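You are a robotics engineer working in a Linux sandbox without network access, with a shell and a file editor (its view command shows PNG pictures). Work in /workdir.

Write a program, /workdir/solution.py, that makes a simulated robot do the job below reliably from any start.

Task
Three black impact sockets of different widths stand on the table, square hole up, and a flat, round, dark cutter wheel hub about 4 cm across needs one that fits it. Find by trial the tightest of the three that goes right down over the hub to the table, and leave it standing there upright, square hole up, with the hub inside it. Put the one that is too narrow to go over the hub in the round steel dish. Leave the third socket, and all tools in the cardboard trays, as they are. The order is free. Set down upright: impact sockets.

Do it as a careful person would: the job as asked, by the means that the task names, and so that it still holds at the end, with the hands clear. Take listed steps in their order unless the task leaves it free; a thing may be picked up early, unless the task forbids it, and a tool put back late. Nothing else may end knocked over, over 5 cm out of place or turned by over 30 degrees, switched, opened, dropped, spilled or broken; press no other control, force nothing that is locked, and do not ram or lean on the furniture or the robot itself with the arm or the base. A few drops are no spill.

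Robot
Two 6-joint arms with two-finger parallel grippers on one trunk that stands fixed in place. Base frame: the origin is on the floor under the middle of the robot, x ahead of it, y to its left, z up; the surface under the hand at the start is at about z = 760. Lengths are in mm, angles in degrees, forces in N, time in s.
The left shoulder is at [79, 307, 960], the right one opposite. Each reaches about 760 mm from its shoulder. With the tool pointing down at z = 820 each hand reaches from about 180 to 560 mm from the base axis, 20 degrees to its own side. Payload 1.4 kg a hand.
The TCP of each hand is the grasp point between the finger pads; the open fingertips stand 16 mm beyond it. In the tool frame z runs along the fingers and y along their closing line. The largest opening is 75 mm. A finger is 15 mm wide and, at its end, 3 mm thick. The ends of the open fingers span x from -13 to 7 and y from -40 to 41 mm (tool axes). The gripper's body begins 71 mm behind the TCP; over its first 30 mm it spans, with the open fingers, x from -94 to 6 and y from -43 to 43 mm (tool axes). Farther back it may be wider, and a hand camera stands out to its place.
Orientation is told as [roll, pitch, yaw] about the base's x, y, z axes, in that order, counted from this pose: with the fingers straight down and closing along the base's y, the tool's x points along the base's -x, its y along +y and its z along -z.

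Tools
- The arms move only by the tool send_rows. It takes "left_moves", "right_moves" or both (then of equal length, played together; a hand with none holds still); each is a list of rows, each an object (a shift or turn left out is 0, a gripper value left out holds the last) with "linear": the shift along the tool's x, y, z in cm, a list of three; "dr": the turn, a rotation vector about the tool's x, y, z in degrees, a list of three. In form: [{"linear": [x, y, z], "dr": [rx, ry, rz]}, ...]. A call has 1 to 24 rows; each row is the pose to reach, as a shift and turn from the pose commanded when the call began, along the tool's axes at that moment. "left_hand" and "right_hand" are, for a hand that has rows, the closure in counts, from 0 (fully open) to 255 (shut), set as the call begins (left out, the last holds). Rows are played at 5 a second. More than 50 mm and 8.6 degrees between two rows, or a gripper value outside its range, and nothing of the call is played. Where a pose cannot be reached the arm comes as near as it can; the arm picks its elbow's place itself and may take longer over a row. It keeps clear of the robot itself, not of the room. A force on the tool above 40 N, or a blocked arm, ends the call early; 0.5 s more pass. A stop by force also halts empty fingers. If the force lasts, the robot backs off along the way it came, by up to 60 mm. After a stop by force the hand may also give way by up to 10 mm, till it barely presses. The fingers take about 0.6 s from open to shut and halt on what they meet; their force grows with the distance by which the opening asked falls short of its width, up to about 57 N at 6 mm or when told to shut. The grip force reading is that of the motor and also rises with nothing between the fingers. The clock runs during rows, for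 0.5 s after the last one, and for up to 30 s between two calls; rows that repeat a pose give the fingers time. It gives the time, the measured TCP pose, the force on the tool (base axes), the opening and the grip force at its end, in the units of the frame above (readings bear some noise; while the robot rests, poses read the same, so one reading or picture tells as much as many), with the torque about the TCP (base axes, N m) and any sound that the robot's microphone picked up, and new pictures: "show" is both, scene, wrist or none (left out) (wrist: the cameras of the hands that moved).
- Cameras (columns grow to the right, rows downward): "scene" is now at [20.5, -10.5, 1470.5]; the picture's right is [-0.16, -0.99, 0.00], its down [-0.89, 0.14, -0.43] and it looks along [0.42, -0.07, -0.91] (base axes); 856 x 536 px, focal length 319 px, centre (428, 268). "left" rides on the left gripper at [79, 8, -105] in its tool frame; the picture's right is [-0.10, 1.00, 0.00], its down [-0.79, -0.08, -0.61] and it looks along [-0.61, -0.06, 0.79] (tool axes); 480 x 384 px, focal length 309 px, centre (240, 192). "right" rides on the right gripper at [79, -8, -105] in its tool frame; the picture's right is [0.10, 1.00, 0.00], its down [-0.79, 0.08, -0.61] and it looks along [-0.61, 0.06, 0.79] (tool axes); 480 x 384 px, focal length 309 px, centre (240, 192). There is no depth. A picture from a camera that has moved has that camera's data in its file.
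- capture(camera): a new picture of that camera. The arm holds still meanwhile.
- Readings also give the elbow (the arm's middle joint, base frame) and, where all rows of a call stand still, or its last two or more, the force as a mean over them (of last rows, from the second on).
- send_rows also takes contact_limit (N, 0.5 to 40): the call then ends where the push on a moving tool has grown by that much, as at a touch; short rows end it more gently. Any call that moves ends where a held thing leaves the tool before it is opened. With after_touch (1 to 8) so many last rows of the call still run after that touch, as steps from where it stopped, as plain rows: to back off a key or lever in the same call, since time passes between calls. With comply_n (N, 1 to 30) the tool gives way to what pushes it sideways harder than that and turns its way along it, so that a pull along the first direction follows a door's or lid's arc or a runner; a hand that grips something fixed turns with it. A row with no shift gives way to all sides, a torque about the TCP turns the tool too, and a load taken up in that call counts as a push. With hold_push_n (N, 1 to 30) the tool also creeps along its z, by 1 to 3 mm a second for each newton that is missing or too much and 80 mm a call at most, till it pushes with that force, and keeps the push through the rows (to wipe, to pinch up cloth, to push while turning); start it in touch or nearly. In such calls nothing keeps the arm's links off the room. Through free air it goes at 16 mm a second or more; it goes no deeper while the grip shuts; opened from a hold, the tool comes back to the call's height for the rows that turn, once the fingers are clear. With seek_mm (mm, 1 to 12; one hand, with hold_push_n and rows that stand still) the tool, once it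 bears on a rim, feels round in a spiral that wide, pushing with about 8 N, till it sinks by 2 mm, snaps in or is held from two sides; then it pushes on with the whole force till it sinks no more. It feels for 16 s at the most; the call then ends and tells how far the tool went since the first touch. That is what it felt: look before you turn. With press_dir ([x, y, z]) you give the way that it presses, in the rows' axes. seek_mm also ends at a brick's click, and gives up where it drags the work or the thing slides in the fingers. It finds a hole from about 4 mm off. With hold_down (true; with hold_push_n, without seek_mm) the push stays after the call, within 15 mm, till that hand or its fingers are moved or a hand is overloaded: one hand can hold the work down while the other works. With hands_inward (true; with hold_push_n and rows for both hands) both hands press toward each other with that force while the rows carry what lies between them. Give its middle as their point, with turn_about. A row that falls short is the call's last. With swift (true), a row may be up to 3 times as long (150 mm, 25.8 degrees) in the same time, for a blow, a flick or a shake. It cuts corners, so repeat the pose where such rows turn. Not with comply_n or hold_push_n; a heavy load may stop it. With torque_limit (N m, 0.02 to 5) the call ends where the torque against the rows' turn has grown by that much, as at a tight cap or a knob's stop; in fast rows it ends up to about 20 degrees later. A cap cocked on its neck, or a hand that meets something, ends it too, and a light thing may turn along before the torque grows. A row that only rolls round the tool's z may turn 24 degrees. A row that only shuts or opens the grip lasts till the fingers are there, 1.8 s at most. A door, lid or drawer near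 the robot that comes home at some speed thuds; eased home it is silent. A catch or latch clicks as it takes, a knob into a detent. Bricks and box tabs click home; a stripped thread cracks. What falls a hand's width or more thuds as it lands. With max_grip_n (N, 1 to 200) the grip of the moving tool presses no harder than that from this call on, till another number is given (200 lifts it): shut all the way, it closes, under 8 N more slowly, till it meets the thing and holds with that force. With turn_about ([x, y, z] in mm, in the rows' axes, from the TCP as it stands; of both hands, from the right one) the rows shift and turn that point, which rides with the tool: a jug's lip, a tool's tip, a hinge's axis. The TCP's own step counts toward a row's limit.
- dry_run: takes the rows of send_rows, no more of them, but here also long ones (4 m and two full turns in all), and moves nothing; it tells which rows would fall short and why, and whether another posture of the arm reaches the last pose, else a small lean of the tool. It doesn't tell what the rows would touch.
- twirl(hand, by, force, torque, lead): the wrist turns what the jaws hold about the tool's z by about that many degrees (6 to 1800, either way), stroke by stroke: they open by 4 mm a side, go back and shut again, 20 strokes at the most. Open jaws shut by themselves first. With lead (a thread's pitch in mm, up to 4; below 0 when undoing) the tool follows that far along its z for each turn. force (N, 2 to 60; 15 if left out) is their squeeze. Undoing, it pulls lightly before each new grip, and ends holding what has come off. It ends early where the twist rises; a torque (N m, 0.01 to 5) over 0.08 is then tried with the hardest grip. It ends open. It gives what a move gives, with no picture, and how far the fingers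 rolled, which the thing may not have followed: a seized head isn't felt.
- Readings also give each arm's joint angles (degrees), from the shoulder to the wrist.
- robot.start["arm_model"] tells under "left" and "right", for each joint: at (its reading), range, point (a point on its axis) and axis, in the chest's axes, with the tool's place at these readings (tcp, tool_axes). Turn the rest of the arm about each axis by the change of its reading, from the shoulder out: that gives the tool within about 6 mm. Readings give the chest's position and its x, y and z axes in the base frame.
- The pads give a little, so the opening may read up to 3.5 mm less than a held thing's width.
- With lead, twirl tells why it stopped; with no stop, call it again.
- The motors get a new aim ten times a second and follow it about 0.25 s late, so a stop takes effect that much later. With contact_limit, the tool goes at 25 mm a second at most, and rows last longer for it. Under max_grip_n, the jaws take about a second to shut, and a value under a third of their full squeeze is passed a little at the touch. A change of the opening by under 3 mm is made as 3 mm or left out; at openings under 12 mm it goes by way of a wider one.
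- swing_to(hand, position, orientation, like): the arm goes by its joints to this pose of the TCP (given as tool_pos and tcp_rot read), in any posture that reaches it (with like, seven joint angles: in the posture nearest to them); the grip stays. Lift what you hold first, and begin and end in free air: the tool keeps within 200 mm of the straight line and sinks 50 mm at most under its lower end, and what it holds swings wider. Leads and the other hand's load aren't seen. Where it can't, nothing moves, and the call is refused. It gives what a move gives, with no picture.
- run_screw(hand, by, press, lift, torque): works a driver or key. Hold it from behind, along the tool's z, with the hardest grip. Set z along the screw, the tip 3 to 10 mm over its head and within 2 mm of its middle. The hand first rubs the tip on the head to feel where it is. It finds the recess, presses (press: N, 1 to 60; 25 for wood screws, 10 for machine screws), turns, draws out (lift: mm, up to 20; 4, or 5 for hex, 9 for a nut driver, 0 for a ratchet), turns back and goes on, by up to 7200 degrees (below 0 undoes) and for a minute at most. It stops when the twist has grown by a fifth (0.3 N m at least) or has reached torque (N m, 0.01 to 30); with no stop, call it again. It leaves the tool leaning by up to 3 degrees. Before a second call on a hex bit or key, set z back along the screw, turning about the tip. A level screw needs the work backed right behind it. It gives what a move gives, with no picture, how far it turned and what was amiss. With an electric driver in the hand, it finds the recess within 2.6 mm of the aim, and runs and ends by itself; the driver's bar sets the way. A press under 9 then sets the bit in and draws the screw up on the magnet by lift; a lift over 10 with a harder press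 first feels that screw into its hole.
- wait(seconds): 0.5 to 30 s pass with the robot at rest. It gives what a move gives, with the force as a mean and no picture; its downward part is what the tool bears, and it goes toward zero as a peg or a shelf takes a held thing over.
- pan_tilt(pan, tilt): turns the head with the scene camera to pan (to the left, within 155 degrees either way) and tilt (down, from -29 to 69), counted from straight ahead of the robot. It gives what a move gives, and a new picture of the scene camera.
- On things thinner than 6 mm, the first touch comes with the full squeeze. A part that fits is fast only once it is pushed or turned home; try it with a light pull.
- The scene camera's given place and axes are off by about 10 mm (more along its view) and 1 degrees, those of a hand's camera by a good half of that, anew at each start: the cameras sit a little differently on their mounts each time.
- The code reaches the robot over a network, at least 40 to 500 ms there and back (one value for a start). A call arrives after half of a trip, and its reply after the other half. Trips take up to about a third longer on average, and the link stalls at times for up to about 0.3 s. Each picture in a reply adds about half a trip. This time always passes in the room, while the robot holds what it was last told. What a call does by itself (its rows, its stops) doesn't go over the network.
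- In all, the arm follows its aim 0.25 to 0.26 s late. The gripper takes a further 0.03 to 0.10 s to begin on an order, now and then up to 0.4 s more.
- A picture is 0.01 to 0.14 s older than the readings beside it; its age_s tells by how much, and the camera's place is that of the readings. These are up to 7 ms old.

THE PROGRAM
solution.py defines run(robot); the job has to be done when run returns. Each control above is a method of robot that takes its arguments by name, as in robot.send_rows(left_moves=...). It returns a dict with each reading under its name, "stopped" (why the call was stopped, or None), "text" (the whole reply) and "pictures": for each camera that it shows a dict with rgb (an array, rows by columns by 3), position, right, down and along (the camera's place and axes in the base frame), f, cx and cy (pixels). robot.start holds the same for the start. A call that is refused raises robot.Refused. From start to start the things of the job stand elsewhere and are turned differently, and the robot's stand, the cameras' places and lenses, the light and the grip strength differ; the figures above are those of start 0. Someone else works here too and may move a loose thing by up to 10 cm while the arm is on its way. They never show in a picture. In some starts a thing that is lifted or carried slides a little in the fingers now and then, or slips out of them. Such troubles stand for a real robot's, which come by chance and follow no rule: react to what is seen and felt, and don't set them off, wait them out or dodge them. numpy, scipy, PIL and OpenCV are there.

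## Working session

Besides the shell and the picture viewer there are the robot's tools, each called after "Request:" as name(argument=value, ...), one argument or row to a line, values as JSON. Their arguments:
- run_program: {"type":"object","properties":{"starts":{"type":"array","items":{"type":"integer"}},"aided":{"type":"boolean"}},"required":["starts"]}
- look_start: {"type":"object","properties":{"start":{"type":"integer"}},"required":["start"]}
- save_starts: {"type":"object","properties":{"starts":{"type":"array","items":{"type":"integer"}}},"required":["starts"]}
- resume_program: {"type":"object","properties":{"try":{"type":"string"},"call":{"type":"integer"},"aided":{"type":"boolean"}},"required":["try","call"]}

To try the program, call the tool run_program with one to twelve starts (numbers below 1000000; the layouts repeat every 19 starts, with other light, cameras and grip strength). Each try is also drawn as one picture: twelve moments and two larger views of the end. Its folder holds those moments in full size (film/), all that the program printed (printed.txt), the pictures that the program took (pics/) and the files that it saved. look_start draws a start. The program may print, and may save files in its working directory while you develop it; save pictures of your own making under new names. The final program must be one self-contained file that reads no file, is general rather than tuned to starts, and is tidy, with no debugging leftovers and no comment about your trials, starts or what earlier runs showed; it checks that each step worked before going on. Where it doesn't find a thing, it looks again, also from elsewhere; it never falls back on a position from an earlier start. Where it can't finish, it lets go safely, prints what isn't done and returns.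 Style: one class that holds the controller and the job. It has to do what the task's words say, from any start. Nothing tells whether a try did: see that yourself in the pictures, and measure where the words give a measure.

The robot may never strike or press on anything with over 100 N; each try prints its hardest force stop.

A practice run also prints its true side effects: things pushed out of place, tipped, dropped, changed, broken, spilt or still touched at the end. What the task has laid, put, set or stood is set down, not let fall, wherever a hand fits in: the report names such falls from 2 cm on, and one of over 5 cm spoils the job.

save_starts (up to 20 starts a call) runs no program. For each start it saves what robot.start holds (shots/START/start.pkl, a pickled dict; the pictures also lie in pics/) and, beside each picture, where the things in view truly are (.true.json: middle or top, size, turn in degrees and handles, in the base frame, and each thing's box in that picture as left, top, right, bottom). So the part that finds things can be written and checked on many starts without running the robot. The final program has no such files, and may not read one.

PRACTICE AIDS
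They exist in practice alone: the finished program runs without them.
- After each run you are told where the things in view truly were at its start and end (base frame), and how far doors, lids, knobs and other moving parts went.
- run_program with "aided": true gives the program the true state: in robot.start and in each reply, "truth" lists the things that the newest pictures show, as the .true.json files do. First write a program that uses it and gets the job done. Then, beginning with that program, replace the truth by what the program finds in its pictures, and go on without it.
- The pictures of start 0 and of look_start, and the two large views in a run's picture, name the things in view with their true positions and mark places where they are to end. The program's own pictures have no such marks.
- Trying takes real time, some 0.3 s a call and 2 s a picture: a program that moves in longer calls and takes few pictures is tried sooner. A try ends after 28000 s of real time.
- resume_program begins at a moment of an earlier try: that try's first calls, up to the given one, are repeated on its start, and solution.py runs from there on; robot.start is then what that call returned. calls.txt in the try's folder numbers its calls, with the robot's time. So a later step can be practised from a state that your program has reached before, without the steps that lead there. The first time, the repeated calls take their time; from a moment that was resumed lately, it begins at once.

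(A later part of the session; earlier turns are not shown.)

```bash
cd /workdir; wc -l dev/main.py; sed -n 1,420p dev/main.py
```

```text
1059 dev/main.py
"""Tries impact sockets on a cutter wheel hub, from the narrowest up.

The one that stays on top of the hub goes into the steel dish; the next one is
left standing over the hub. Lengths are in mm, angles in degrees, forces in N.
"""
import cv2
import numpy as np
from scipy.spatial.transform import Rotation as Rot

UP = np.array([0.0, 0.0, 1.0])
TABLE = 760.0

# The parts, as (radius, height) from the foot up.
PROFILES = {
    "narrow": [(23.5, 0), (24.75, 1.2), (24.75, 28.6), (22.65, 31.3), (22.65, 54.3), (20.7, 56)],
    "middle": [(29.0, 0), (30, 1.1), (30, 25.8), (29.1, 31.2), (29.1, 54.2), (27.3, 56)],
    "wide": [(51, 0), (52, 1), (52, 48), (27, 58), (27, 82), (25, 84)],
    "hub": [(18.6, 0), (19.5, 1.2), (19.5, 2.7), (17.6, 7.2), (19.5, 11.8), (19.5, 13.1), (18.4, 14.5)],
}
RADIUS = {"narrow": 25.0, "middle": 30.0, "wide": 52.0, "hub": 20.0, "dish": 76.0}
HUB_HEIGHT, SOCKET_HEIGHT = 14.0, 56.0
LYING_TILT = 93.0
DISH_RIM, DISH_FLOOR = (73.0, 41.0), (62.5, 13.5)
WEIGHT = {"narrow": 5.5, "middle": 8.4}
GRIP_HEIGHT = {"narrow": 38.0, "middle": 34.0}
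PITCHES, BEST_PITCH, FLATTEST_WORK = (26, 32, 38, 44, 48, 52, 55, 58, 61, 64, 67), 44, 55

# The robot. Points are in the tool frame.
SIDES = {"left": 1, "right": -1}
JOINTS = [0, 1, 3, 4, 5, 6]
STIFFNESS = np.array([80.0, 80, 80, 12, 12, 12])  # N m / rad
FRICTION = np.array([0.1, 0.75, 0.5, 0.35, 0.05, 0.05])  # as the joints' lag
EASY_ELBOW, STRAIGHTEST_ELBOW = 48.0, 32.0  # between these the readings grow loose and slow
NEAREST_REACH = 295.0
FINGERS_DOWN = np.diag([-1.0, 1.0, -1.0])
PAD_MIDDLE = np.array([0.0, 0.0, -2.0])
FINGER_OUTLINE = np.array([(5.1, 44.2, -8), (4.9, 40.1, 16), (4.9, 37.4, 16), (-6.9, 37.5, 16), (-27.4, 37.5, -10)])
HAND_BALLS = np.array([(x, s * y, z, r) for s in (1, -1) for x, y, z, r in [
    (2, 39, 13, 3), (-6, 39, 13, 3), (1, 41, -6, 5), (-18, 41, -6, 5), (-3, 46, -30, 9),
    (-8, 54, -60, 14), (-8, 25, -75, 14), (45, 0, -115, 20), (85, 8, -113, 32), (-50, 0, -105, 46)]], float)

ROUNDS = 30
LOW_CARRY = 14
APPROACH = [(75, 48), (40, 25), (12, 8), (0, 0)]  # (back, up) from the grip
# The socket comes down short of the hub, near rim low, and hooks it: (ahead, height over the hub, lean).
HOVER_AHEAD, HOVER_LEAN = -4.0, 7.0
HOOK = [(-4, 0, 7), (-1, -1, 7), (3, -2, 7), (1.5, -7, 3.5), (0, -12, 0)]
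SURVEYS = [(0, 55, 440), (20, 50, 520), (-20, 50, 520)]  # pan, tilt, y of the parked hands


def unit(vectors):
    return vectors / np.maximum(np.linalg.norm(vectors, axis=-1, keepdims=True), 1e-9)


def flat(vector):
    return vector * [1, 1, 0]


def span(vector):
    """Horizontal length."""
    return float(np.hypot(vector[0], vector[1]))


def tilt_of(axis):
    return float(np.degrees(np.arccos(np.clip(axis[2], -1, 1))))


def righting(axis):
    """The smallest rotation that sets this axis upright."""
    return Rot.from_rotvec(unit(np.cross(axis, UP) + [1e-7, 0, 0]) * np.radians(tilt_of(axis))).as_matrix()


def resting(name, axis):
    """The way from a thing's place on the table, below its middle, to its foot."""
    half = PROFILES[name][-1][1] / 2
    return (half * abs(axis[2]) + RADIUS[name] * span(axis)) * UP - half * axis


def tool_frame(heading, pitch):
    """The tool's axes, with the fingers raised by pitch from straight down toward heading."""
    return Rot.from_euler("yz", [-pitch, heading], degrees=True).as_matrix() @ FINGERS_DOWN


def heading_of(frame):
    return float(np.degrees(np.arctan2(-frame[0, 1], frame[1, 1])))


def pitch_of(frame):
    return 180 - tilt_of(frame[:, 2])


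def crosswise(frame, axis):
    """Whether the fingers close on the two ends of a socket with this axis."""
    return abs(frame[:, 1] @ axis) > 0.8


def awkwardness(frame, axis):
    """The cost of this hold on a lying socket: only a flat hand that comes from its top can turn it upright."""
    askew = abs(frame[:, 1] @ axis)
    if span(axis) < 0.7:
        return 0.0
    if crosswise(frame, axis):
        return 220 + 4000 * (1 - askew) if askew > 0.98 else np.inf
    detour = 300 if axis @ frame[:, 2] > 0 else 150 * (pitch_of(frame) < 44)
    return detour + 400 * askew ** 2 if askew < 0.55 else np.inf


def strain(angles):
    """By how much the elbow is straighter than is easy."""
    return max(0.0, EASY_ELBOW - angles[2])


def between(start, end, parts):
    """Poses at these parts of the straight way from one (position, frame) to another."""
    turn = Rot.from_matrix(end[1] @ start[1].T).as_rotvec()
    return [(start[0] + part * (end[0] - start[0]), Rot.from_rotvec(part * turn).as_matrix() @ start[1])
            for part in parts]


def grid(centre, spans, steps):
    ranges = [np.arange(-int(a / b), int(a / b) + 1) * b for a, b in zip(spans, steps)]
    return centre + np.stack(np.meshgrid(*ranges, indexing="ij"), -1).reshape(-1, 3)


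def circle(radius, phi):
    return radius * np.column_stack([np.cos(phi), np.sin(phi), 0 * phi])


def cone(tilt, count):
    """Axes that are tilted by so much, to all sides."""
    phi = np.linspace(0, 2 * np.pi, count, endpoint=False)
    return list(circle(np.sin(np.radians(tilt)), phi) + np.cos(np.radians(tilt)) * UP)


def surface(profile):
    """Points about 1 mm apart on the solid of revolution with this profile."""
    corners = np.array(profile, float)
    rings = [np.linspace(a, b, int(np.linalg.norm(b - a)) + 1, endpoint=False) for a, b in zip(corners, corners[1:])]
    radius, height = np.vstack(rings + [corners[-1:]]).T
    phi = np.linspace(0, 2 * np.pi, 180, endpoint=False)[:, None]
    return np.stack([radius * np.cos(phi), radius * np.sin(phi), height + 0 * phi], -1).reshape(-1, 3)


SURFACES = {name: surface(profile) for name, profile in PROFILES.items()}
FALLEN = cone(17, 6) + cone(LYING_TILT, 16) + [-UP]


def make_view(picture):
    """A picture's brightness and thin bright lines, with its camera.
    "beside" may be set to the ways from the thing that is sought to the things round it."""
    rgb = np.asarray(picture["rgb"], np.float32)
    grey = cv2.GaussianBlur(0.5 * (rgb.max(2) + rgb.mean(2)), (0, 0), 0.6)
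    ridges = np.clip(cv2.morphologyEx(grey, cv2.MORPH_TOPHAT, np.ones((5, 5))) / 20, 0, 1)
    return {"grey": grey, "shine": cv2.GaussianBlur(ridges, (0, 0), 0.9), "beside": {},
            "eye": np.array(picture["position"], float),
            "axes": Rot.from_matrix([picture["right"], picture["down"], picture["along"]]).as_matrix(),
            "f": picture["f"], "centre": np.array([picture["cx"], picture["cy"]]) - 0.5}


def project(view, points):
    local = (points - view["eye"]) @ view["axes"].T
    return view["f"] * local[..., :2] / np.maximum(local[..., 2:], 1.0) + view["centre"]


def sample(view, pixels, layer="grey"):
    """Values at a table of pixels; NaN outside the picture and where it is hidden."""
    return np.vstack([cv2.remap(view[layer], part.astype(np.float32), None, cv2.INTER_LINEAR, borderValue=np.nan)
                      for part in np.array_split(pixels, len(pixels) // 30000 + 1)])


def hide(view, polygon):
    """The view with this polygon blanked out."""
    mask = cv2.fillPoly(np.zeros(view["grey"].shape, np.uint8), [np.round(polygon).astype(np.int32)], 1)
    return dict(view, grey=np.where(mask > 0, np.float32(np.nan), view["grey"]))


def behind_wall(eye, points, dish):
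    """Which of these points the wall of the dish hides."""
    x, y, height = (np.linspace(points, eye, 120) - dish).T
    wall = np.interp(height, (DISH_FLOOR[1], DISH_RIM[1]), (DISH_FLOOR[0] + 2, DISH_RIM[0]))
    return ((np.abs(np.hypot(x, y) - wall) < 6) & (height < DISH_RIM[1] + 4)).any(1)


def outline(view, name, foot, axis=UP, count=120):
    """The thing's points on its open outline (counted from its foot), their pixels and outward normals."""
    points = SURFACES[name] @ righting(axis)
    pixels = project(view, foot + points)
    offset = pixels - project(view, foot + axis * PROFILES[name][-1][1] / 2)
    sector = (np.arctan2(offset[:, 1], offset[:, 0]) / (2 * np.pi) % 1 * count).astype(int)
    order = np.lexsort((-np.hypot(*offset.T), sector))
    keep = order[np.unique(sector[order], return_index=True)[1]]
    along = np.roll(pixels[keep], -1, 0) - np.roll(pixels[keep], 1, 0)
    if "dish" in view["beside"]:
        hidden = behind_wall(view["eye"], foot + points[keep], foot - resting(name, axis) + view["beside"]["dish"])
        keep, along = keep[~hidden | hidden.all()], along[~hidden | hidden.all()]
    return points[keep], pixels[keep], unit(along[:, ::-1] * [1, -1])


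def edge_merits(view, pixels, normals, gap):
    outer, inner = sample(view, pixels + gap * normals), sample(view, pixels - gap * normals)
    return np.clip(2.5 * (outer - inner) / (outer + inner + 20), -0.3, 1)


def shape_merits(view, name, feet, axis=UP, gap=1.5, dark=90):
    """How well a dark thing of this shape explains the picture at each of these neighbouring places."""
    points, _, normals = outline(view, name, feet.mean(0), axis, 48)
    pixels = project(view, feet[:, None] + points)
    middle = pixels.mean(1, keepdims=True)
    body = np.fmax(sample(view, 0.75 * pixels + 0.25 * middle), sample(view, 0.35 * pixels + 0.65 * middle))
    merits = edge_merits(view, pixels, normals, gap) - np.nan_to_num(np.clip((body - dark) / 60, 0, 1))
    return np.nansum(merits, 1) / np.maximum(np.isfinite(merits).sum(1), 0.7 * len(points))


def shine_merits(view, feet):
    """How well the picture shows the dish's two shiny rings, with smooth ground beside them."""
    away = np.arctan2(*(feet.mean(0) - view["eye"])[1::-1])

    def shine(radius, height, arc=np.pi, count=48):
        ring = circle(radius, away + np.linspace(-arc, arc, count, endpoint=False)) + height * UP
        return np.nan_to_num(sample(view, project(view, feet[:, None] + ring), "shine")).mean(1)

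    rings = 0.65 * shine(*DISH_RIM) + 0.35 * shine(*DISH_FLOOR, 1.2, 20)
    ground = 0.6 * shine(DISH_RIM[0] + 14, DISH_RIM[1]) + 0.4 * shine(DISH_FLOOR[0] - 14, DISH_FLOOR[1], 1.2, 20)
    return rings - ground


def ring_merits(view, feet, gap):
    """How well the picture shows the edges of the dish's rim and floor."""
    phi, merits = np.linspace(0, 2 * np.pi, 60, endpoint=False), []
    for radius, height in ((DISH_RIM[0] + 1.5, DISH_RIM[1]), (DISH_RIM[0] - 1.5, DISH_RIM[1]), DISH_FLOOR):
        pixels = project(view, feet[:, None] + circle(radius, phi) + height * UP)
        along = gap * unit(np.roll(pixels, 1, 1) - np.roll(pixels, -1, 1))
        across, lengthwise = [np.clip(np.abs(sample(view, pixels + way) - sample(view, pixels - way)) / 25, 0, 1)
                              for way in (along[..., ::-1] * [1, -1], along)]
        merits.append(np.nansum(across - lengthwise, 1) / np.maximum(np.isfinite(across - lengthwise).sum(1), 15))
    return np.mean(merits, 0)


def peaks(feet, merits, count, apart):
    """The best places that lie at least so far apart."""
    merits, found = merits.copy(), []
    while len(found) < count and merits.max() > -np.inf:
        found.append(feet[merits.argmax()])
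        merits[np.linalg.norm(feet - found[-1], axis=1) < apart] = -np.inf
    return found


def candidates(view, name, axis=UP):
    """The likeliest places of the thing on the table, as (merit, place, axis)."""
    def merits(places, gap):
        if name == "dish":
            return shine_merits(view, places)
        return shape_merits(view, name, places + resting(name, axis), axis, gap)

    blocks = grid(np.array([600, 0, TABLE]), (300, 600, 0), (100, 100, 1))
    cells = [grid(block, (48, 48, 0), (4, 4, 1)) for block in blocks]
    found = []
    for place in peaks(np.vstack(cells), np.concatenate([merits(cell, 1.5) for cell in cells]), 6, 40):
        near = grid(place, (4, 4, 0), (1, 1, 1))
        fine = merits(near, 1.0) + (ring_merits(view, near, 1.0) if name == "dish" else 0)
        found.append((fine.max(), near[fine.argmax()], axis))
    return found


def find_edges(view, pixels, normals, reach, lit=False):
    """For each pixel: the way along its normal to a dark-to-light edge, its contrast, and whether it is in view.
    Where the thing may be lit, an edge that starts from black has less of a lead."""
    steps = np.arange(-reach - 2, reach + 2.1, 0.5)
    tangents = normals[:, ::-1] * [1, -1]
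    line = pixels[:, None] + steps[:, None] * normals[:, None]
    values = np.mean([sample(view, line + k * tangents[:, None]) for k in (-1, 0, 1)], 0)
    seen = np.isfinite(values).all(1)
    values = np.nan_to_num(values)
    slope = values[:, 4:] - values[:, :-4]
    before, here, after, steps = slope[:, 1:-3], slope[:, 2:-2], slope[:, 3:-1], steps[4:-4]
    inner = values[:, :-8] + np.reshape(np.where(lit, 120, 25), (-1, 1))
    contrast = np.where((here >= before) & (here > after), here / inner, 0)
    best = np.arange(len(pixels)), (contrast * np.exp(-0.5 * (steps / reach) ** 2)).argmax(1)
    curve = np.minimum(before[best] - 2 * here[best] + after[best], -1e-6)
    shift = steps[best[1]] + 0.25 * np.clip((before[best] - after[best]) / curve, -1, 1)
    return shift, np.maximum(contrast[best], 0), seen


def shaded(view, place, pixels, low):
    """Which of these pixels round the thing at place are dark from its shadow, if low, or from a thing beside it."""
    bare = dict(view, beside={})
    for name, way in view["beside"].items():
        if name in PROFILES and (place + way - view["eye"]) @ view["axes"][2] > RADIUS[name] + 30:
            bare = hide(bare, outline(bare, name, place + way, count=40)[1])
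    return (sample(view, pixels[None])[0] < 70) & (low | np.isnan(sample(bare, pixels[None])[0]))


def fit(view, name, foot, axis=UP, lean=4.0, rise=30.0, gripped=False, reaches=(9, 6, 4, 3, 2, 2)):
    """Fits the thing's foot and axis to its outline; lean and rise are how far axis and height may be off.
    A lit top has misleading edges: it counts only where the sides or the foot are hidden."""
    first_foot, first_axis = foot, axis
    stiffness = 1 / np.array([30.0, 30.0, rise, np.radians(lean), np.radians(lean)]) ** 2
    for reach in reaches:
        points, pixels, normals = outline(view, name, foot, axis)
        heights, top = points @ axis, PROFILES[name][-1][1]
        above = heights if axis[2] > 0 else top - heights
        lit = (above > 0.92 * top) & (abs(axis[2]) > 0.8 and not gripped)
        shift, contrast, seen = find_edges(view, pixels, normals, reach, lit & (name != "hub"))
        if gripped:
            seen &= (heights < 24) | (heights > 53)
        elif np.sum(seen & (above < 5)) > 10:
            seen &= ~lit
        sides = righting(axis)[:2]
        moves = [0.1 * way for way in np.eye(3)]
        moves += [0.002 * (np.outer(heights, way) - np.outer(points @ way, axis)) for way in sides]
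        slopes = np.column_stack([((project(view, foot + points + move) - pixels) * normals).sum(1) for move in moves])
        slopes /= [0.1, 0.1, 0.1, 0.002, 0.002]
        drift, step = np.r_[foot - first_foot, sides @ (axis - first_axis)], np.zeros(5)
        for width in np.geomspace(reach, 0.5, 6):
            weight = 4 * seen * np.minimum(2 * contrast, 1) ** 2 / (1 + ((shift - slopes @ step) / width) ** 2) ** 2
            normal = slopes.T @ (weight[:, None] * slopes) + np.diag(stiffness)
            step = np.linalg.solve(normal, slopes.T @ (weight * shift) - stiffness * drift)
        foot, axis = foot + step[:3], unit(axis + step[3:] @ sides)
    misses = np.where(contrast > 0.15, np.abs(shift - slopes @ step), np.inf)
    low = (points[:, 2] < top / 2 * axis[2] - 5) & (span(axis) > 0.7)
    seen &= (misses < 0.9) | ~shaded(view, foot - resting(name, axis), pixels + 2 * normals, low)
    misses, count = misses[seen], max(seen.sum(), 1)
    return {"foot": foot, "axis": axis, "outline": pixels, "agreed": np.sum(misses < 0.9),
            "support": np.sum(misses < 0.9) / count, "match": np.exp(-(misses / 0.5) ** 2).sum() / count,
            "spread": float(np.sqrt(np.trace(np.linalg.inv(normal)[:3, :3])))}


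def credible(found):
    return found["support"] > 0.62 and found["agreed"] >= 18


def locate(view, name, foot, spans, axis=UP, **options):
    """The best fit of the thing within so far of foot, or None where the picture does not bear it out."""
    cells = [grid(cell, (12, 12, spans[2]), (4, 4, 2.5))
             for cell in grid(foot, (spans[0], spans[1], 0), (28, 28, 1))]
    merits = np.concatenate([shape_merits(view, name, cell, axis, 3.0, 170) for cell in cells])
    fits = [fit(view, name, start, axis, **options) for start in peaks(np.vstack(cells), merits, 5, 7)]
    best = max(fits, key=lambda found: found["agreed"] * found["support"] ** 2)
    return best if credible(best) else None


def mount_error(view):
    """The shift of the fingertips from where this view (in the tool frame) expects them, or None."""
    edges = list(zip(FINGER_OUTLINE, FINGER_OUTLINE[1:], (10, 2, 4, 6)))
    points = np.vstack([np.linspace(a, b, count + 2)[1:-1] for a, b, count in edges])
    ahead = np.vstack([np.tile(0.01 * (b - a), (count, 1)) for a, b, count in edges])
    points, ahead = np.vstack([points, points * [1, -1, 1]]), np.vstack([ahead, ahead * [-1, 1, -1]])
    normals = unit(project(view, points + ahead) - project(view, points))[:, ::-1] * [-1, 1]
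    shift = np.zeros(3)
    for spans, steps, gap in (((14, 14, 32), (1, 1, 2), 2.5), ((1.5, 1.5, 3), (0.25, 0.25, 0.5), 1.0)):
        shifts = shift + grid(np.zeros(3), spans, steps) @ view["axes"]
        merits = np.nan_to_num(edge_merits(view, project(view, shifts[:, None] + points), normals, gap)).mean(1)
        shift = shifts[merits.argmax()]
    return shift if merits.max() > 0.3 else None


class SocketJob:
    """The controller of the two soft arms, and the job. A step that fails raises RuntimeError."""

    def __init__(self, robot):
        self.robot = robot
        self.last = robot.start
        self.arms = {side: self.model_arm(side) for side in SIDES}
        self.scene = None
        self.places = {}
        self.hub_home = None
        self.approaches = []  # (side, place, heading) of each try to pick a socket up
        self.side = None
        self.held = None
        self.too_narrow = False
        self.dished = False
        self.seated = False

    # Kinematics

    def model_arm(self, side):
        start = self.robot.start
        model, chest = start["arm_model"][side], np.array(start["chest position"])
        angles = np.array(model["at"])[JOINTS]
        limits = np.array(model["range"], float)[JOINTS] + [3, -3]
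        limits[2, 0] = STRAIGHTEST_ELBOW
        position, frame = self.reading(side)
        view = make_view(start["pictures"][side])
        return {"at": angles, "limits": limits, "points": np.array(model["point"])[JOINTS] + chest,
                "axes": unit(np.array(model["axis"])[JOINTS]), "tcp": np.array(model["tcp"]) + chest,
                "frame": Rot.from_matrix(np.array(model["tool_axes"]).T).as_matrix(),
                "bend": np.eye(3), "levelled": False,  # from the tool's frame as read to its frame as seen
                "bias": np.zeros(3),  # from where the scene camera sees a thing to where this arm finds it
                "goal": angles, "trim": np.zeros(6), "way": np.zeros(6), "load": 0.0, "parked": None,
                "eye": frame.T @ (view["eye"] - position), "optics": view["axes"] @ frame,
                "eye_shift": np.zeros(3), "backdrop": view["grey"]}

    def reading(self, side):
        turn = Rot.from_euler("xyz", self.last[side + "_tcp_rot"], degrees=True).as_matrix()
        return np.array(self.last[side + "_tool_pos"], float), turn @ FINGERS_DOWN

    def pose(self, side):
        position, frame = self.reading(side)
        return position, frame @ self.arms[side]["bend"]

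    def forward(self, side, angles):
        """The tool's position, its frame and the Jacobian at these joint angles."""
        arm = self.arms[side]
        turns = Rot.from_rotvec(arm["axes"] * np.radians(angles - arm["at"])[:, None]).as_matrix()
        frame, origin, points, axes = np.eye(3), np.zeros(3), [], []
        for turn, point, axis in zip(turns, arm["points"], arm["axes"]):
            points.append(frame @ point + origin)
            axes.append(frame @ axis)
            origin, frame = origin + frame @ (point - turn @ point), frame @ turn
        tcp = frame @ arm["tcp"] + origin
        return tcp, frame @ arm["frame"] @ arm["bend"], np.hstack([np.cross(axes, tcp - np.array(points)), axes]).T

    def solve(self, side, pose, angles):
        """Joint angles that come nearest to the pose, and by how much they miss it."""
        scale, (low, high) = np.array([1, 1, 1, 200, 200, 200.0]), self.arms[side]["limits"].T
        for _ in range(25):
            position, frame, jacobian = self.forward(side, angles)
            error = scale * np.r_[pose[0] - position, Rot.from_matrix(pose[1] @ frame.T).as_rotvec()]
            step = np.linalg.lstsq(scale[:, None] * jacobian, error, rcond=1e-3)[0]
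            free = ~(((angles <= low) & (step < 0)) | ((angles >= high) & (step > 0)))
```

```bash
cd /workdir; sed -n 420,760p dev/main.py
```

```text
            free = ~(((angles <= low) & (step < 0)) | ((angles >= high) & (step > 0)))
            step = np.degrees(np.linalg.lstsq(scale[:, None] * jacobian * free, error, rcond=1e-3)[0])
            if np.abs(step).max() < 0.002:
                break
            angles = np.clip(angles + step * min(1, 25 / np.abs(step).max()), low, high)
        return angles, np.linalg.norm(error)

    def measured_angles(self, side):
        return np.array(self.last[side + "_joint angles"], float)[JOINTS]

    def goal(self, side):
        return self.forward(side, self.arms[side]["goal"])[:2]

    def joint_way(self, side, pose, stride):
        """Poses on the way to this one when all joints turn evenly, by so many degrees at most."""
        arm = self.arms[side]
        angles = self.solve(side, pose, arm["at"])[0]
        count = int(np.abs(angles - arm["goal"]).max() / stride) + 2
        return [self.forward(side, step)[:2] for step in np.linspace(arm["goal"], angles, count)]

    # Motion

    def move(self, side, pose, load=None, stride=25.0, free=True):
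        """Goes straight to the pose, or as near as the arm reaches, in short steps; the load changes on the way."""
        arm = self.arms[side]
        start, before = self.goal(side), arm["load"]
        load = before if load is None else load
        turn = np.degrees(Rot.from_matrix(pose[1] @ start[1].T).magnitude())
        count = int(np.ceil(max(np.linalg.norm(pose[0] - start[0]) / stride, turn / 12, abs(load - before) / 3, 1)))
        parts = np.arange(1, count + 1) / count
        for part, waypoint in zip(parts, between(start, pose, parts)):
            angles, miss = self.solve(side, waypoint, arm["goal"])
            if miss > 30:
                raise RuntimeError("the %s arm cannot reach that far" % side)
            arm.update(load=before + part * (load - before), parked=None)
            for step in np.linspace(arm["goal"], angles, 2 + int(abs(strain(angles) - strain(arm["goal"])) / 4))[1:]:
                self.aim(side, step, free)

    def aim(self, side, angles, free):
        """Aims past these joint angles by the joints' sag and friction.
        In free air, what the joints still lag is made up for at the next step."""
        arm = self.arms[side]
        ahead = angles - (self.measured_angles(side) if free else arm["goal"])
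        arm.update(goal=angles, way=np.where(np.abs(ahead) > 0.2, np.sign(ahead), arm["way"]))
        sag = np.degrees(-self.forward(side, angles)[2][2] / 1000 * arm["load"] / STIFFNESS)
        self.swing(side, angles - sag - arm["trim"] + arm["way"] * FRICTION)
        if free:
            arm["trim"] = np.clip(arm["trim"] + 0.5 * (self.measured_angles(side) - angles), -1.5, 1.5)

    def swing(self, side, angles):
        """One step in joint space: rows would take a loaded arm's sag for a blockage."""
        position, frame, _ = self.forward(side, angles)
        orientation = Rot.from_matrix(frame @ self.arms[side]["bend"].T @ FINGERS_DOWN).as_euler("xyz", degrees=True)
        self.take(side, self.robot.swing_to(hand=side, position=position.tolist(), orientation=orientation.tolist(),
                                            like=np.insert(angles, 2, 0).tolist()))

    def take(self, side, reply):
        """Books a move's reply and checks that it ran through with the socket still in hand."""
        self.last = reply
        if self.held and not self.gripping():
            self.check_grip()
        if reply["stopped"]:
            self.rest(side)
            raise RuntimeError(str(reply["stopped"]))

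    def gripping(self):
        return self.last[self.side + "_gripper_width"] > 30 and self.last[self.side + "_grasp_force"] > 10

    def check_grip(self):
        """Lets the fingers settle and checks that they still hold the socket."""
        self.last = self.robot.wait(seconds=0.7)
        if not self.gripping():
            self.held = None
            self.fingers(self.side, 0)
            self.rest(self.side)
            raise RuntimeError("the socket left the fingers")

    def rest(self, side):
        """Takes the pose that the arm has got to as its goal."""
        arm = self.arms[side]
        arm.update(goal=self.measured_angles(side), trim=np.zeros(6), way=np.zeros(6),
                   load=arm["load"] if self.held else 0.0)

    def fingers(self, side, closure):
        rows = [{"linear": [0, 0, 0], "dr": [0, 0, 0]}] * 5
        self.take(side, self.robot.send_rows(**{side + "_moves": rows, side + "_hand": closure}))
        return self.last[side + "_gripper_width"]

    def park(self, side, out):
        """Lifts the empty hand and takes it out of the scene camera's way."""
        arm = self.arms[side]
        if arm["parked"] == out:
            return
        position, frame = self.goal(side)
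        if position[2] < TABLE + 130:
            self.move(side, self.standing_off(side, (flat(position) + (TABLE + 140) * UP, frame), 40, 0), stride=40)
        if self.last[side + "_gripper_width"] < 70:
            self.fingers(side, 0)
        parked = np.array([340, SIDES[side] * out, TABLE + 280]), tool_frame(SIDES[side] * 30, 22)
        for position, frame in self.joint_way(side, parked, 11)[1:]:
            self.move(side, (np.maximum(position, [-np.inf, -np.inf, TABLE + 135]), frame), stride=90)
        arm["parked"] = out

    # Seeing

    def look(self, side):
        """The hand camera's view, placed by the fingertips and levelled by what stood upright in it."""
        arm = self.arms[side]
        self.take(side, self.robot.wait(seconds=0.5 + 0.1 * strain(arm["goal"])))
        view = make_view(self.robot.capture(camera=side)["pictures"][side])
        if self.last[side + "_gripper_width"] > 73 and arm["backdrop"] is not None:
            arm["backdrop"] = np.maximum(arm["backdrop"], view["grey"])
            shift = mount_error(dict(view, grey=arm["backdrop"], eye=arm["eye"], axes=arm["optics"]))
            if shift is not None:
                arm["eye_shift"] = -shift
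        position, frame = self.pose(side)
        return dict(view, eye=position + frame @ (arm["eye"] + arm["eye_shift"]), axes=arm["optics"] @ frame.T)

    def level(self, side, found, most):
        """Takes a socket that stands or lies true within so many degrees to do so exactly, and corrects the arm."""
        error = min(tilt_of(found["axis"]) - np.array([0, LYING_TILT, 180]), key=abs)
        if abs(error) > most:
            return found["foot"], found["axis"]
        arm, (position, frame) = self.arms[side], self.pose(side)
        turn = Rot.from_rotvec(unit(np.cross(found["axis"], UP)) * error, degrees=True).as_matrix()
        arm.update(bend=arm["bend"] @ frame.T @ turn @ frame, levelled=arm["levelled"] or found["axis"][2] > 0.9)
        return position + turn @ (found["foot"] - position), turn @ found["axis"]

    def likeliest(self, view, name, places, axes):
        """The best (merit, place, axis) of the thing in this view, given the places of those found before it."""
        options = [option for axis in axes for option in candidates(view, name, axis)]
        if places and name != "wide":
            options = [(merit - min(span(place - other) for other in places.values()) // 250 * 0.2, place, axis)
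                       for merit, place, axis in options]
        if name == "hub" and name in self.places:
            options = [(merit - (span(place - self.places[name]) > 150), place, axis) for merit, place, axis in options]
        if name == "narrow" and "dish" in places:
            inside = grid(places["dish"] + DISH_FLOOR[1] * UP, (36, 36, 0), (2, 2, 1))
            merits = shape_merits(view, name, inside)
            hole = sample(view, project(view, inside[:, None] + grid(SOCKET_HEIGHT * UP, (5, 5, 0), (5, 5, 1))))
            options.append((merits.max() + 0.4, inside[(merits - hole.mean(1) / 50).argmax()], UP))
        return max(options, key=lambda option: option[0])

    def read_table(self, view):
        """The places of the job's things that this view shows. A hub that a socket hides keeps its place."""
        places = {}
        for name, least in (("dish", 0.48), ("wide", 0.65), ("middle", 0.72), ("narrow", 0.8), ("hub", 0.82)):
            merit, place, axis = self.likeliest(view, name, places, [UP])
            if merit < least and name in WEIGHT and self.places:
                merit, place, axis = self.likeliest(view, name, places, cone(17, 6) + cone(90, 16)[:8] + [-UP])
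                least = 0.65
            if merit > least:
                places[name] = place
                if name != "dish":
                    view = hide(view, outline(view, name, place + resting(name, axis), axis)[1])
        if "hub" in self.places and any(span(places[name] - self.places["hub"]) < 70 for name in set(WEIGHT) & set(places)):
            places.setdefault("hub", self.places["hub"])
        return places

    def survey(self):
        """Finds all five things, looking again with head and hands elsewhere if need be."""
        for pan, tilt, out in SURVEYS:
            for side in sorted(SIDES, key=lambda name: name != self.side):
                self.park(side, out)
            self.last = self.robot.pan_tilt(pan=pan, tilt=tilt)
            self.scene = make_view(self.last["pictures"]["scene"])
            places = self.read_table(self.scene)
            missing = {"dish", *PROFILES} - set(places)
            if not missing:
                self.hub_home = self.hub_home if self.places else places["hub"]
                self.places = places
                return
        raise RuntimeError("not found: " + ", ".join(sorted(missing)))

    def in_hand(self, view):
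        """Measures anew how the socket sits in the fingers; gives the view without it."""
        held, (position, frame) = self.held, self.pose(self.side)
        foot, axis = position + frame @ held["foot"], frame @ held["axis"]
        found = fit(view, held["name"], foot, axis, lean=2.0, gripped=True, reaches=(4, 3, 2, 2))
        if found["support"] < 0.55:
            tipped = [Rot.from_rotvec(frame[:, 1] * angle, degrees=True).apply(axis) for angle in (0, -10, 10, -20, 20)]
            fits = [locate(view, held["name"], foot + GRIP_HEIGHT[held["name"]] * (axis - way), (0, 0, 18), way, lean=6.0, gripped=True)
                    for way in tipped]
            found = max([found] + [other for other in fits if other], key=lambda other: other["support"])
        if found["support"] < 0.45:
            self.check_grip()
            return view
        held.update(foot=frame.T @ (found["foot"] - position), axis=frame.T @ found["axis"])
        return hide(view, found["outline"])

    def mouth(self):
        position, frame = self.pose(self.side)
        return position + frame @ self.held["foot"]

    # Planning

    def room(self, points, radii, ignore):
        """The least room between these balls and the things on the table."""
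        height = points[..., 2] - TABLE
        room = (height - radii + 20).min()
        for name, foot in self.places.items():
            if name == ignore:
                continue
            distance = np.linalg.norm(points[..., :2] - foot[:2], axis=-1)
            if name == "dish":
                gaps = [(np.abs(distance - DISH_RIM[0] + 3) - 6, height - DISH_RIM[1] - 1),
                        (distance - DISH_FLOOR[0], height - DISH_FLOOR[1])]
            else:
                gaps = [(distance - radius, height - top) for radius, top in PROFILES[name]]
            for beside, above in gaps:
                apart = np.hypot(np.maximum(beside, 0), np.maximum(above, 0)) + np.minimum(np.maximum(beside, above), 0)
                room = min(room, (apart - radii).min())
        return room

    def clearance(self, poses, ignore, balls=HAND_BALLS):
        """The least room that the hand keeps at these poses."""
        return self.room(np.array([position + balls[:, :3] @ frame.T for position, frame in poses]), balls[:, 3], ignore)

    def least_rise(self, position, frame):
        """The hand's height at which its socket touches the table, and how far above that both clear everything."""
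        held, bias = self.held, self.arms[self.side]["bias"]
        rim = circle(RADIUS[held["name"]], np.linspace(0, 2 * np.pi, 16)) @ righting(held["axis"]) + held["foot"]
        rims = np.vstack([rim, rim + SOCKET_HEIGHT * held["axis"]])
        balls = np.vstack([HAND_BALLS, np.column_stack([rims, np.zeros(len(rims))])])
        ground = TABLE - (rims @ frame[2]).min()
        for rise in range(LOW_CARRY, 100, 3):
            if self.clearance([(flat(position - bias) + (ground + rise) * UP, frame)], held["name"], balls) > 10 + rise / 12:
                break
        return ground + bias[2], rise

    @staticmethod
    def grip_pose(name, foot, frame, axis=UP):
        """The hand round the socket's nearer end; the flatter it lies, the higher it must be for its camera."""
        reach = max(GRIP_HEIGHT[name], 34 + 1.2 * (pitch_of(frame) - 50)) - SOCKET_HEIGHT / 2
        reach = 0.0 if crosswise(frame, axis) else np.copysign(reach, axis @ frame[:, 2])
        return foot + (SOCKET_HEIGHT / 2 - reach) * axis - frame @ PAD_MIDDLE, frame

    def standing_off(self, side, pose, back, up):
        """The pose drawn back and up; higher instead, where it would come too near the shoulder."""
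        way, shoulder = unit(flat(pose[1][:, 2])), self.arms[side]["points"][0]
        lacking = np.clip(NEAREST_REACH - span(pose[0] - back * way - shoulder), 0, 0.7 * back)
        return pose[0] - (back - lacking) * way + (up + 0.4 * lacking) * UP, pose[1]

    def bearing(self, side, place):
        """The heading from the shoulder to place."""
        return np.degrees(np.arctan2(*(place - self.arms[side]["points"][0])[1::-1]))

    def hindrance(self, side, name, place, grip):
        """The cost of what stands in the way of this grip, or of the camera's view on the way to it."""
        crowding = max(0.0, 22 - self.clearance([self.standing_off(side, grip, *step) for step in APPROACH], name))
        eye, front = grip[0] + grip[1] @ self.arms[side]["eye"], place - 25 * unit(flat(grip[1][:, 2]))
        hidden = sum(self.room(np.linspace(front + aside * grip[1][:, 1], eye, 14), 0, name) < 2
                     for aside in (-20, 0, 20))
        return 0.15 * crowding ** 2 + 25 * max(0.0, crowding - 19) + 35 * hidden

    def best_heading(self, side, name, place, pitch, axis=UP, offsets=range(-60, 61, 10)):
        """(cost, heading, strain) of the best way to hold the socket at place with this arm and pitch."""
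        arm, foot = self.arms[side], place + resting(name, axis)
        distance = span(place - arm["points"][0])
        options, best = [], (np.inf, 0.0, np.inf)
        for offset in offsets if distance < 780 else ():
            heading = self.bearing(side, place) + offset
            frame = tool_frame(heading, pitch)
            tries = sum(np.exp(-((heading - before) / 22) ** 2) for other, where, before in self.approaches
                        if side == other and span(place - where) < 20)
            cost = 0.3 * abs(offset) + 0.05 * distance + 60 * tries + awkwardness(frame, axis)
            if np.isfinite(cost):
                cost += self.hindrance(side, name, place, self.grip_pose(name, foot, frame, axis))
                options.append((cost, heading))
        for cost, heading in sorted(options):
            if cost < best[0]:
                pose = self.grip_pose(name, foot + arm["bias"] + 25 * UP, tool_frame(heading, pitch), axis)
                angles, miss = self.solve(side, pose, arm["at"])
                if miss < 28:
                    best = min(best, (cost + 1.5 * strain(angles) ** 2 + 100 * miss, heading, strain(angles) + miss))
        return best

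    def plan(self, name, stops, sides=SIDES):
        """The arm and tool frames that best suit the socket's place and its stops; no frame for a stop too far."""
        options = []
        for side in sides:
            for pitch in PITCHES:
                total, heading, _ = self.best_heading(side, name, self.places[name], pitch)
                frames = [tool_frame(heading, pitch)]
                for stop, forfeit in zip(stops, (400, 200)):
                    cost, heading, strained = self.best_heading(side, name, stop, pitch)
                    workable = strained < 8 and pitch <= FLATTEST_WORK
                    total += cost if workable else forfeit
                    frames.append(tool_frame(heading, pitch) if workable else None)
                options.append((total + 0.8 * abs(pitch - BEST_PITCH), side, frames))
        total, side, frames = min(options, key=lambda option: option[0])
        if not np.isfinite(total):
            raise RuntimeError("the %s socket is out of reach" % name)
        return side, frames

    def plan_tip(self, name, place, axis, sides=SIDES):
        """(cost, arm, tool frame) of the best way to take the fallen socket at place."""
        (cost, heading, _), side, pitch = min(
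            (self.best_heading(side, name, place, pitch, axis, range(-90, 91, 10)), side, pitch)
            for side in sides for pitch in ((30, 45, 52) if span(axis) > 0.7 else (53,)))
        return cost, side, tool_frame(heading, pitch)

    def free_spots(self, name, shifts):
        """Places for this socket on bare table, so far beyond the line from the dish to the wide socket."""
        line = np.linspace(self.places["dish"], self.places["wide"], 36)
        spots = np.vstack([line + [shift, 0, 0] for shift in shifts])
        for other, place in self.places.items():
            if other != name:
                spots = spots[np.linalg.norm((spots - place)[:, :2], axis=1) > RADIUS[other] + 54]
        front = np.vstack([circle(radius, np.linspace(2.5, 3.8, 5)) for radius in range(0, 51, 4)])
        grey = sample(self.scene, project(self.scene, spots[:, None] + front))
        spots = spots[(np.abs(grey / np.nanmedian(grey) - 1) < 0.3).all(1)]
        if len(spots) == 0:
            raise RuntimeError("there is no free place for the %s socket" % name)
        return spots

    def plan_lay(self, side, name, pitch, axis):
        """The pose in which to set down a fallen socket that is held at this pitch, with this axis in the hand:
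        upright after a quarter turn if that can be, or else lying where it can best be taken from its top."""
        spots = self.free_spots(name, (-64, -42, -20, 20))
        merits = [min(self.room(spot + 30 * UP, 0, name), 80) - max(span(spot - self.arms[side]["points"][0]), 500)
                  for spot in spots]
        turns = [(pitch, offset) for offset in range(-90, 91, 15)]
        turns += [(pitch - 93, offset) for offset in (-120, -105, 105, 120) if pitch > 44]
        options = []
        for spot in peaks(spots, np.array(merits), 6, 30):
            for pitch, offset in turns:
                frame = tool_frame(self.bearing(side, spot) + offset, pitch)
                if (frame @ axis)[2] > -0.7:
                    cost = self.best_heading(side, name, spot, pitch, frame @ axis, [offset])[0]
                    options.append((cost + 400 * ((frame @ axis)[2] < 0.7), spot, frame))
        least, pose = np.inf, None
        for cost, spot, frame in sorted(options, key=lambda option: option[0]):
            if cost < least and (frame @ axis)[2] < 0.7:
                cost += self.plan_tip(name, spot, frame @ axis)[0]
            if cost < least:
                foot = spot + self.arms[side]["bias"] + resting(name, frame @ axis)
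                least, pose = cost, self.grip_pose(name, foot + 30 * UP, frame, frame @ axis)
        if pose is None:
            raise RuntimeError("there is no place to turn the %s socket" % name)
        return pose
```

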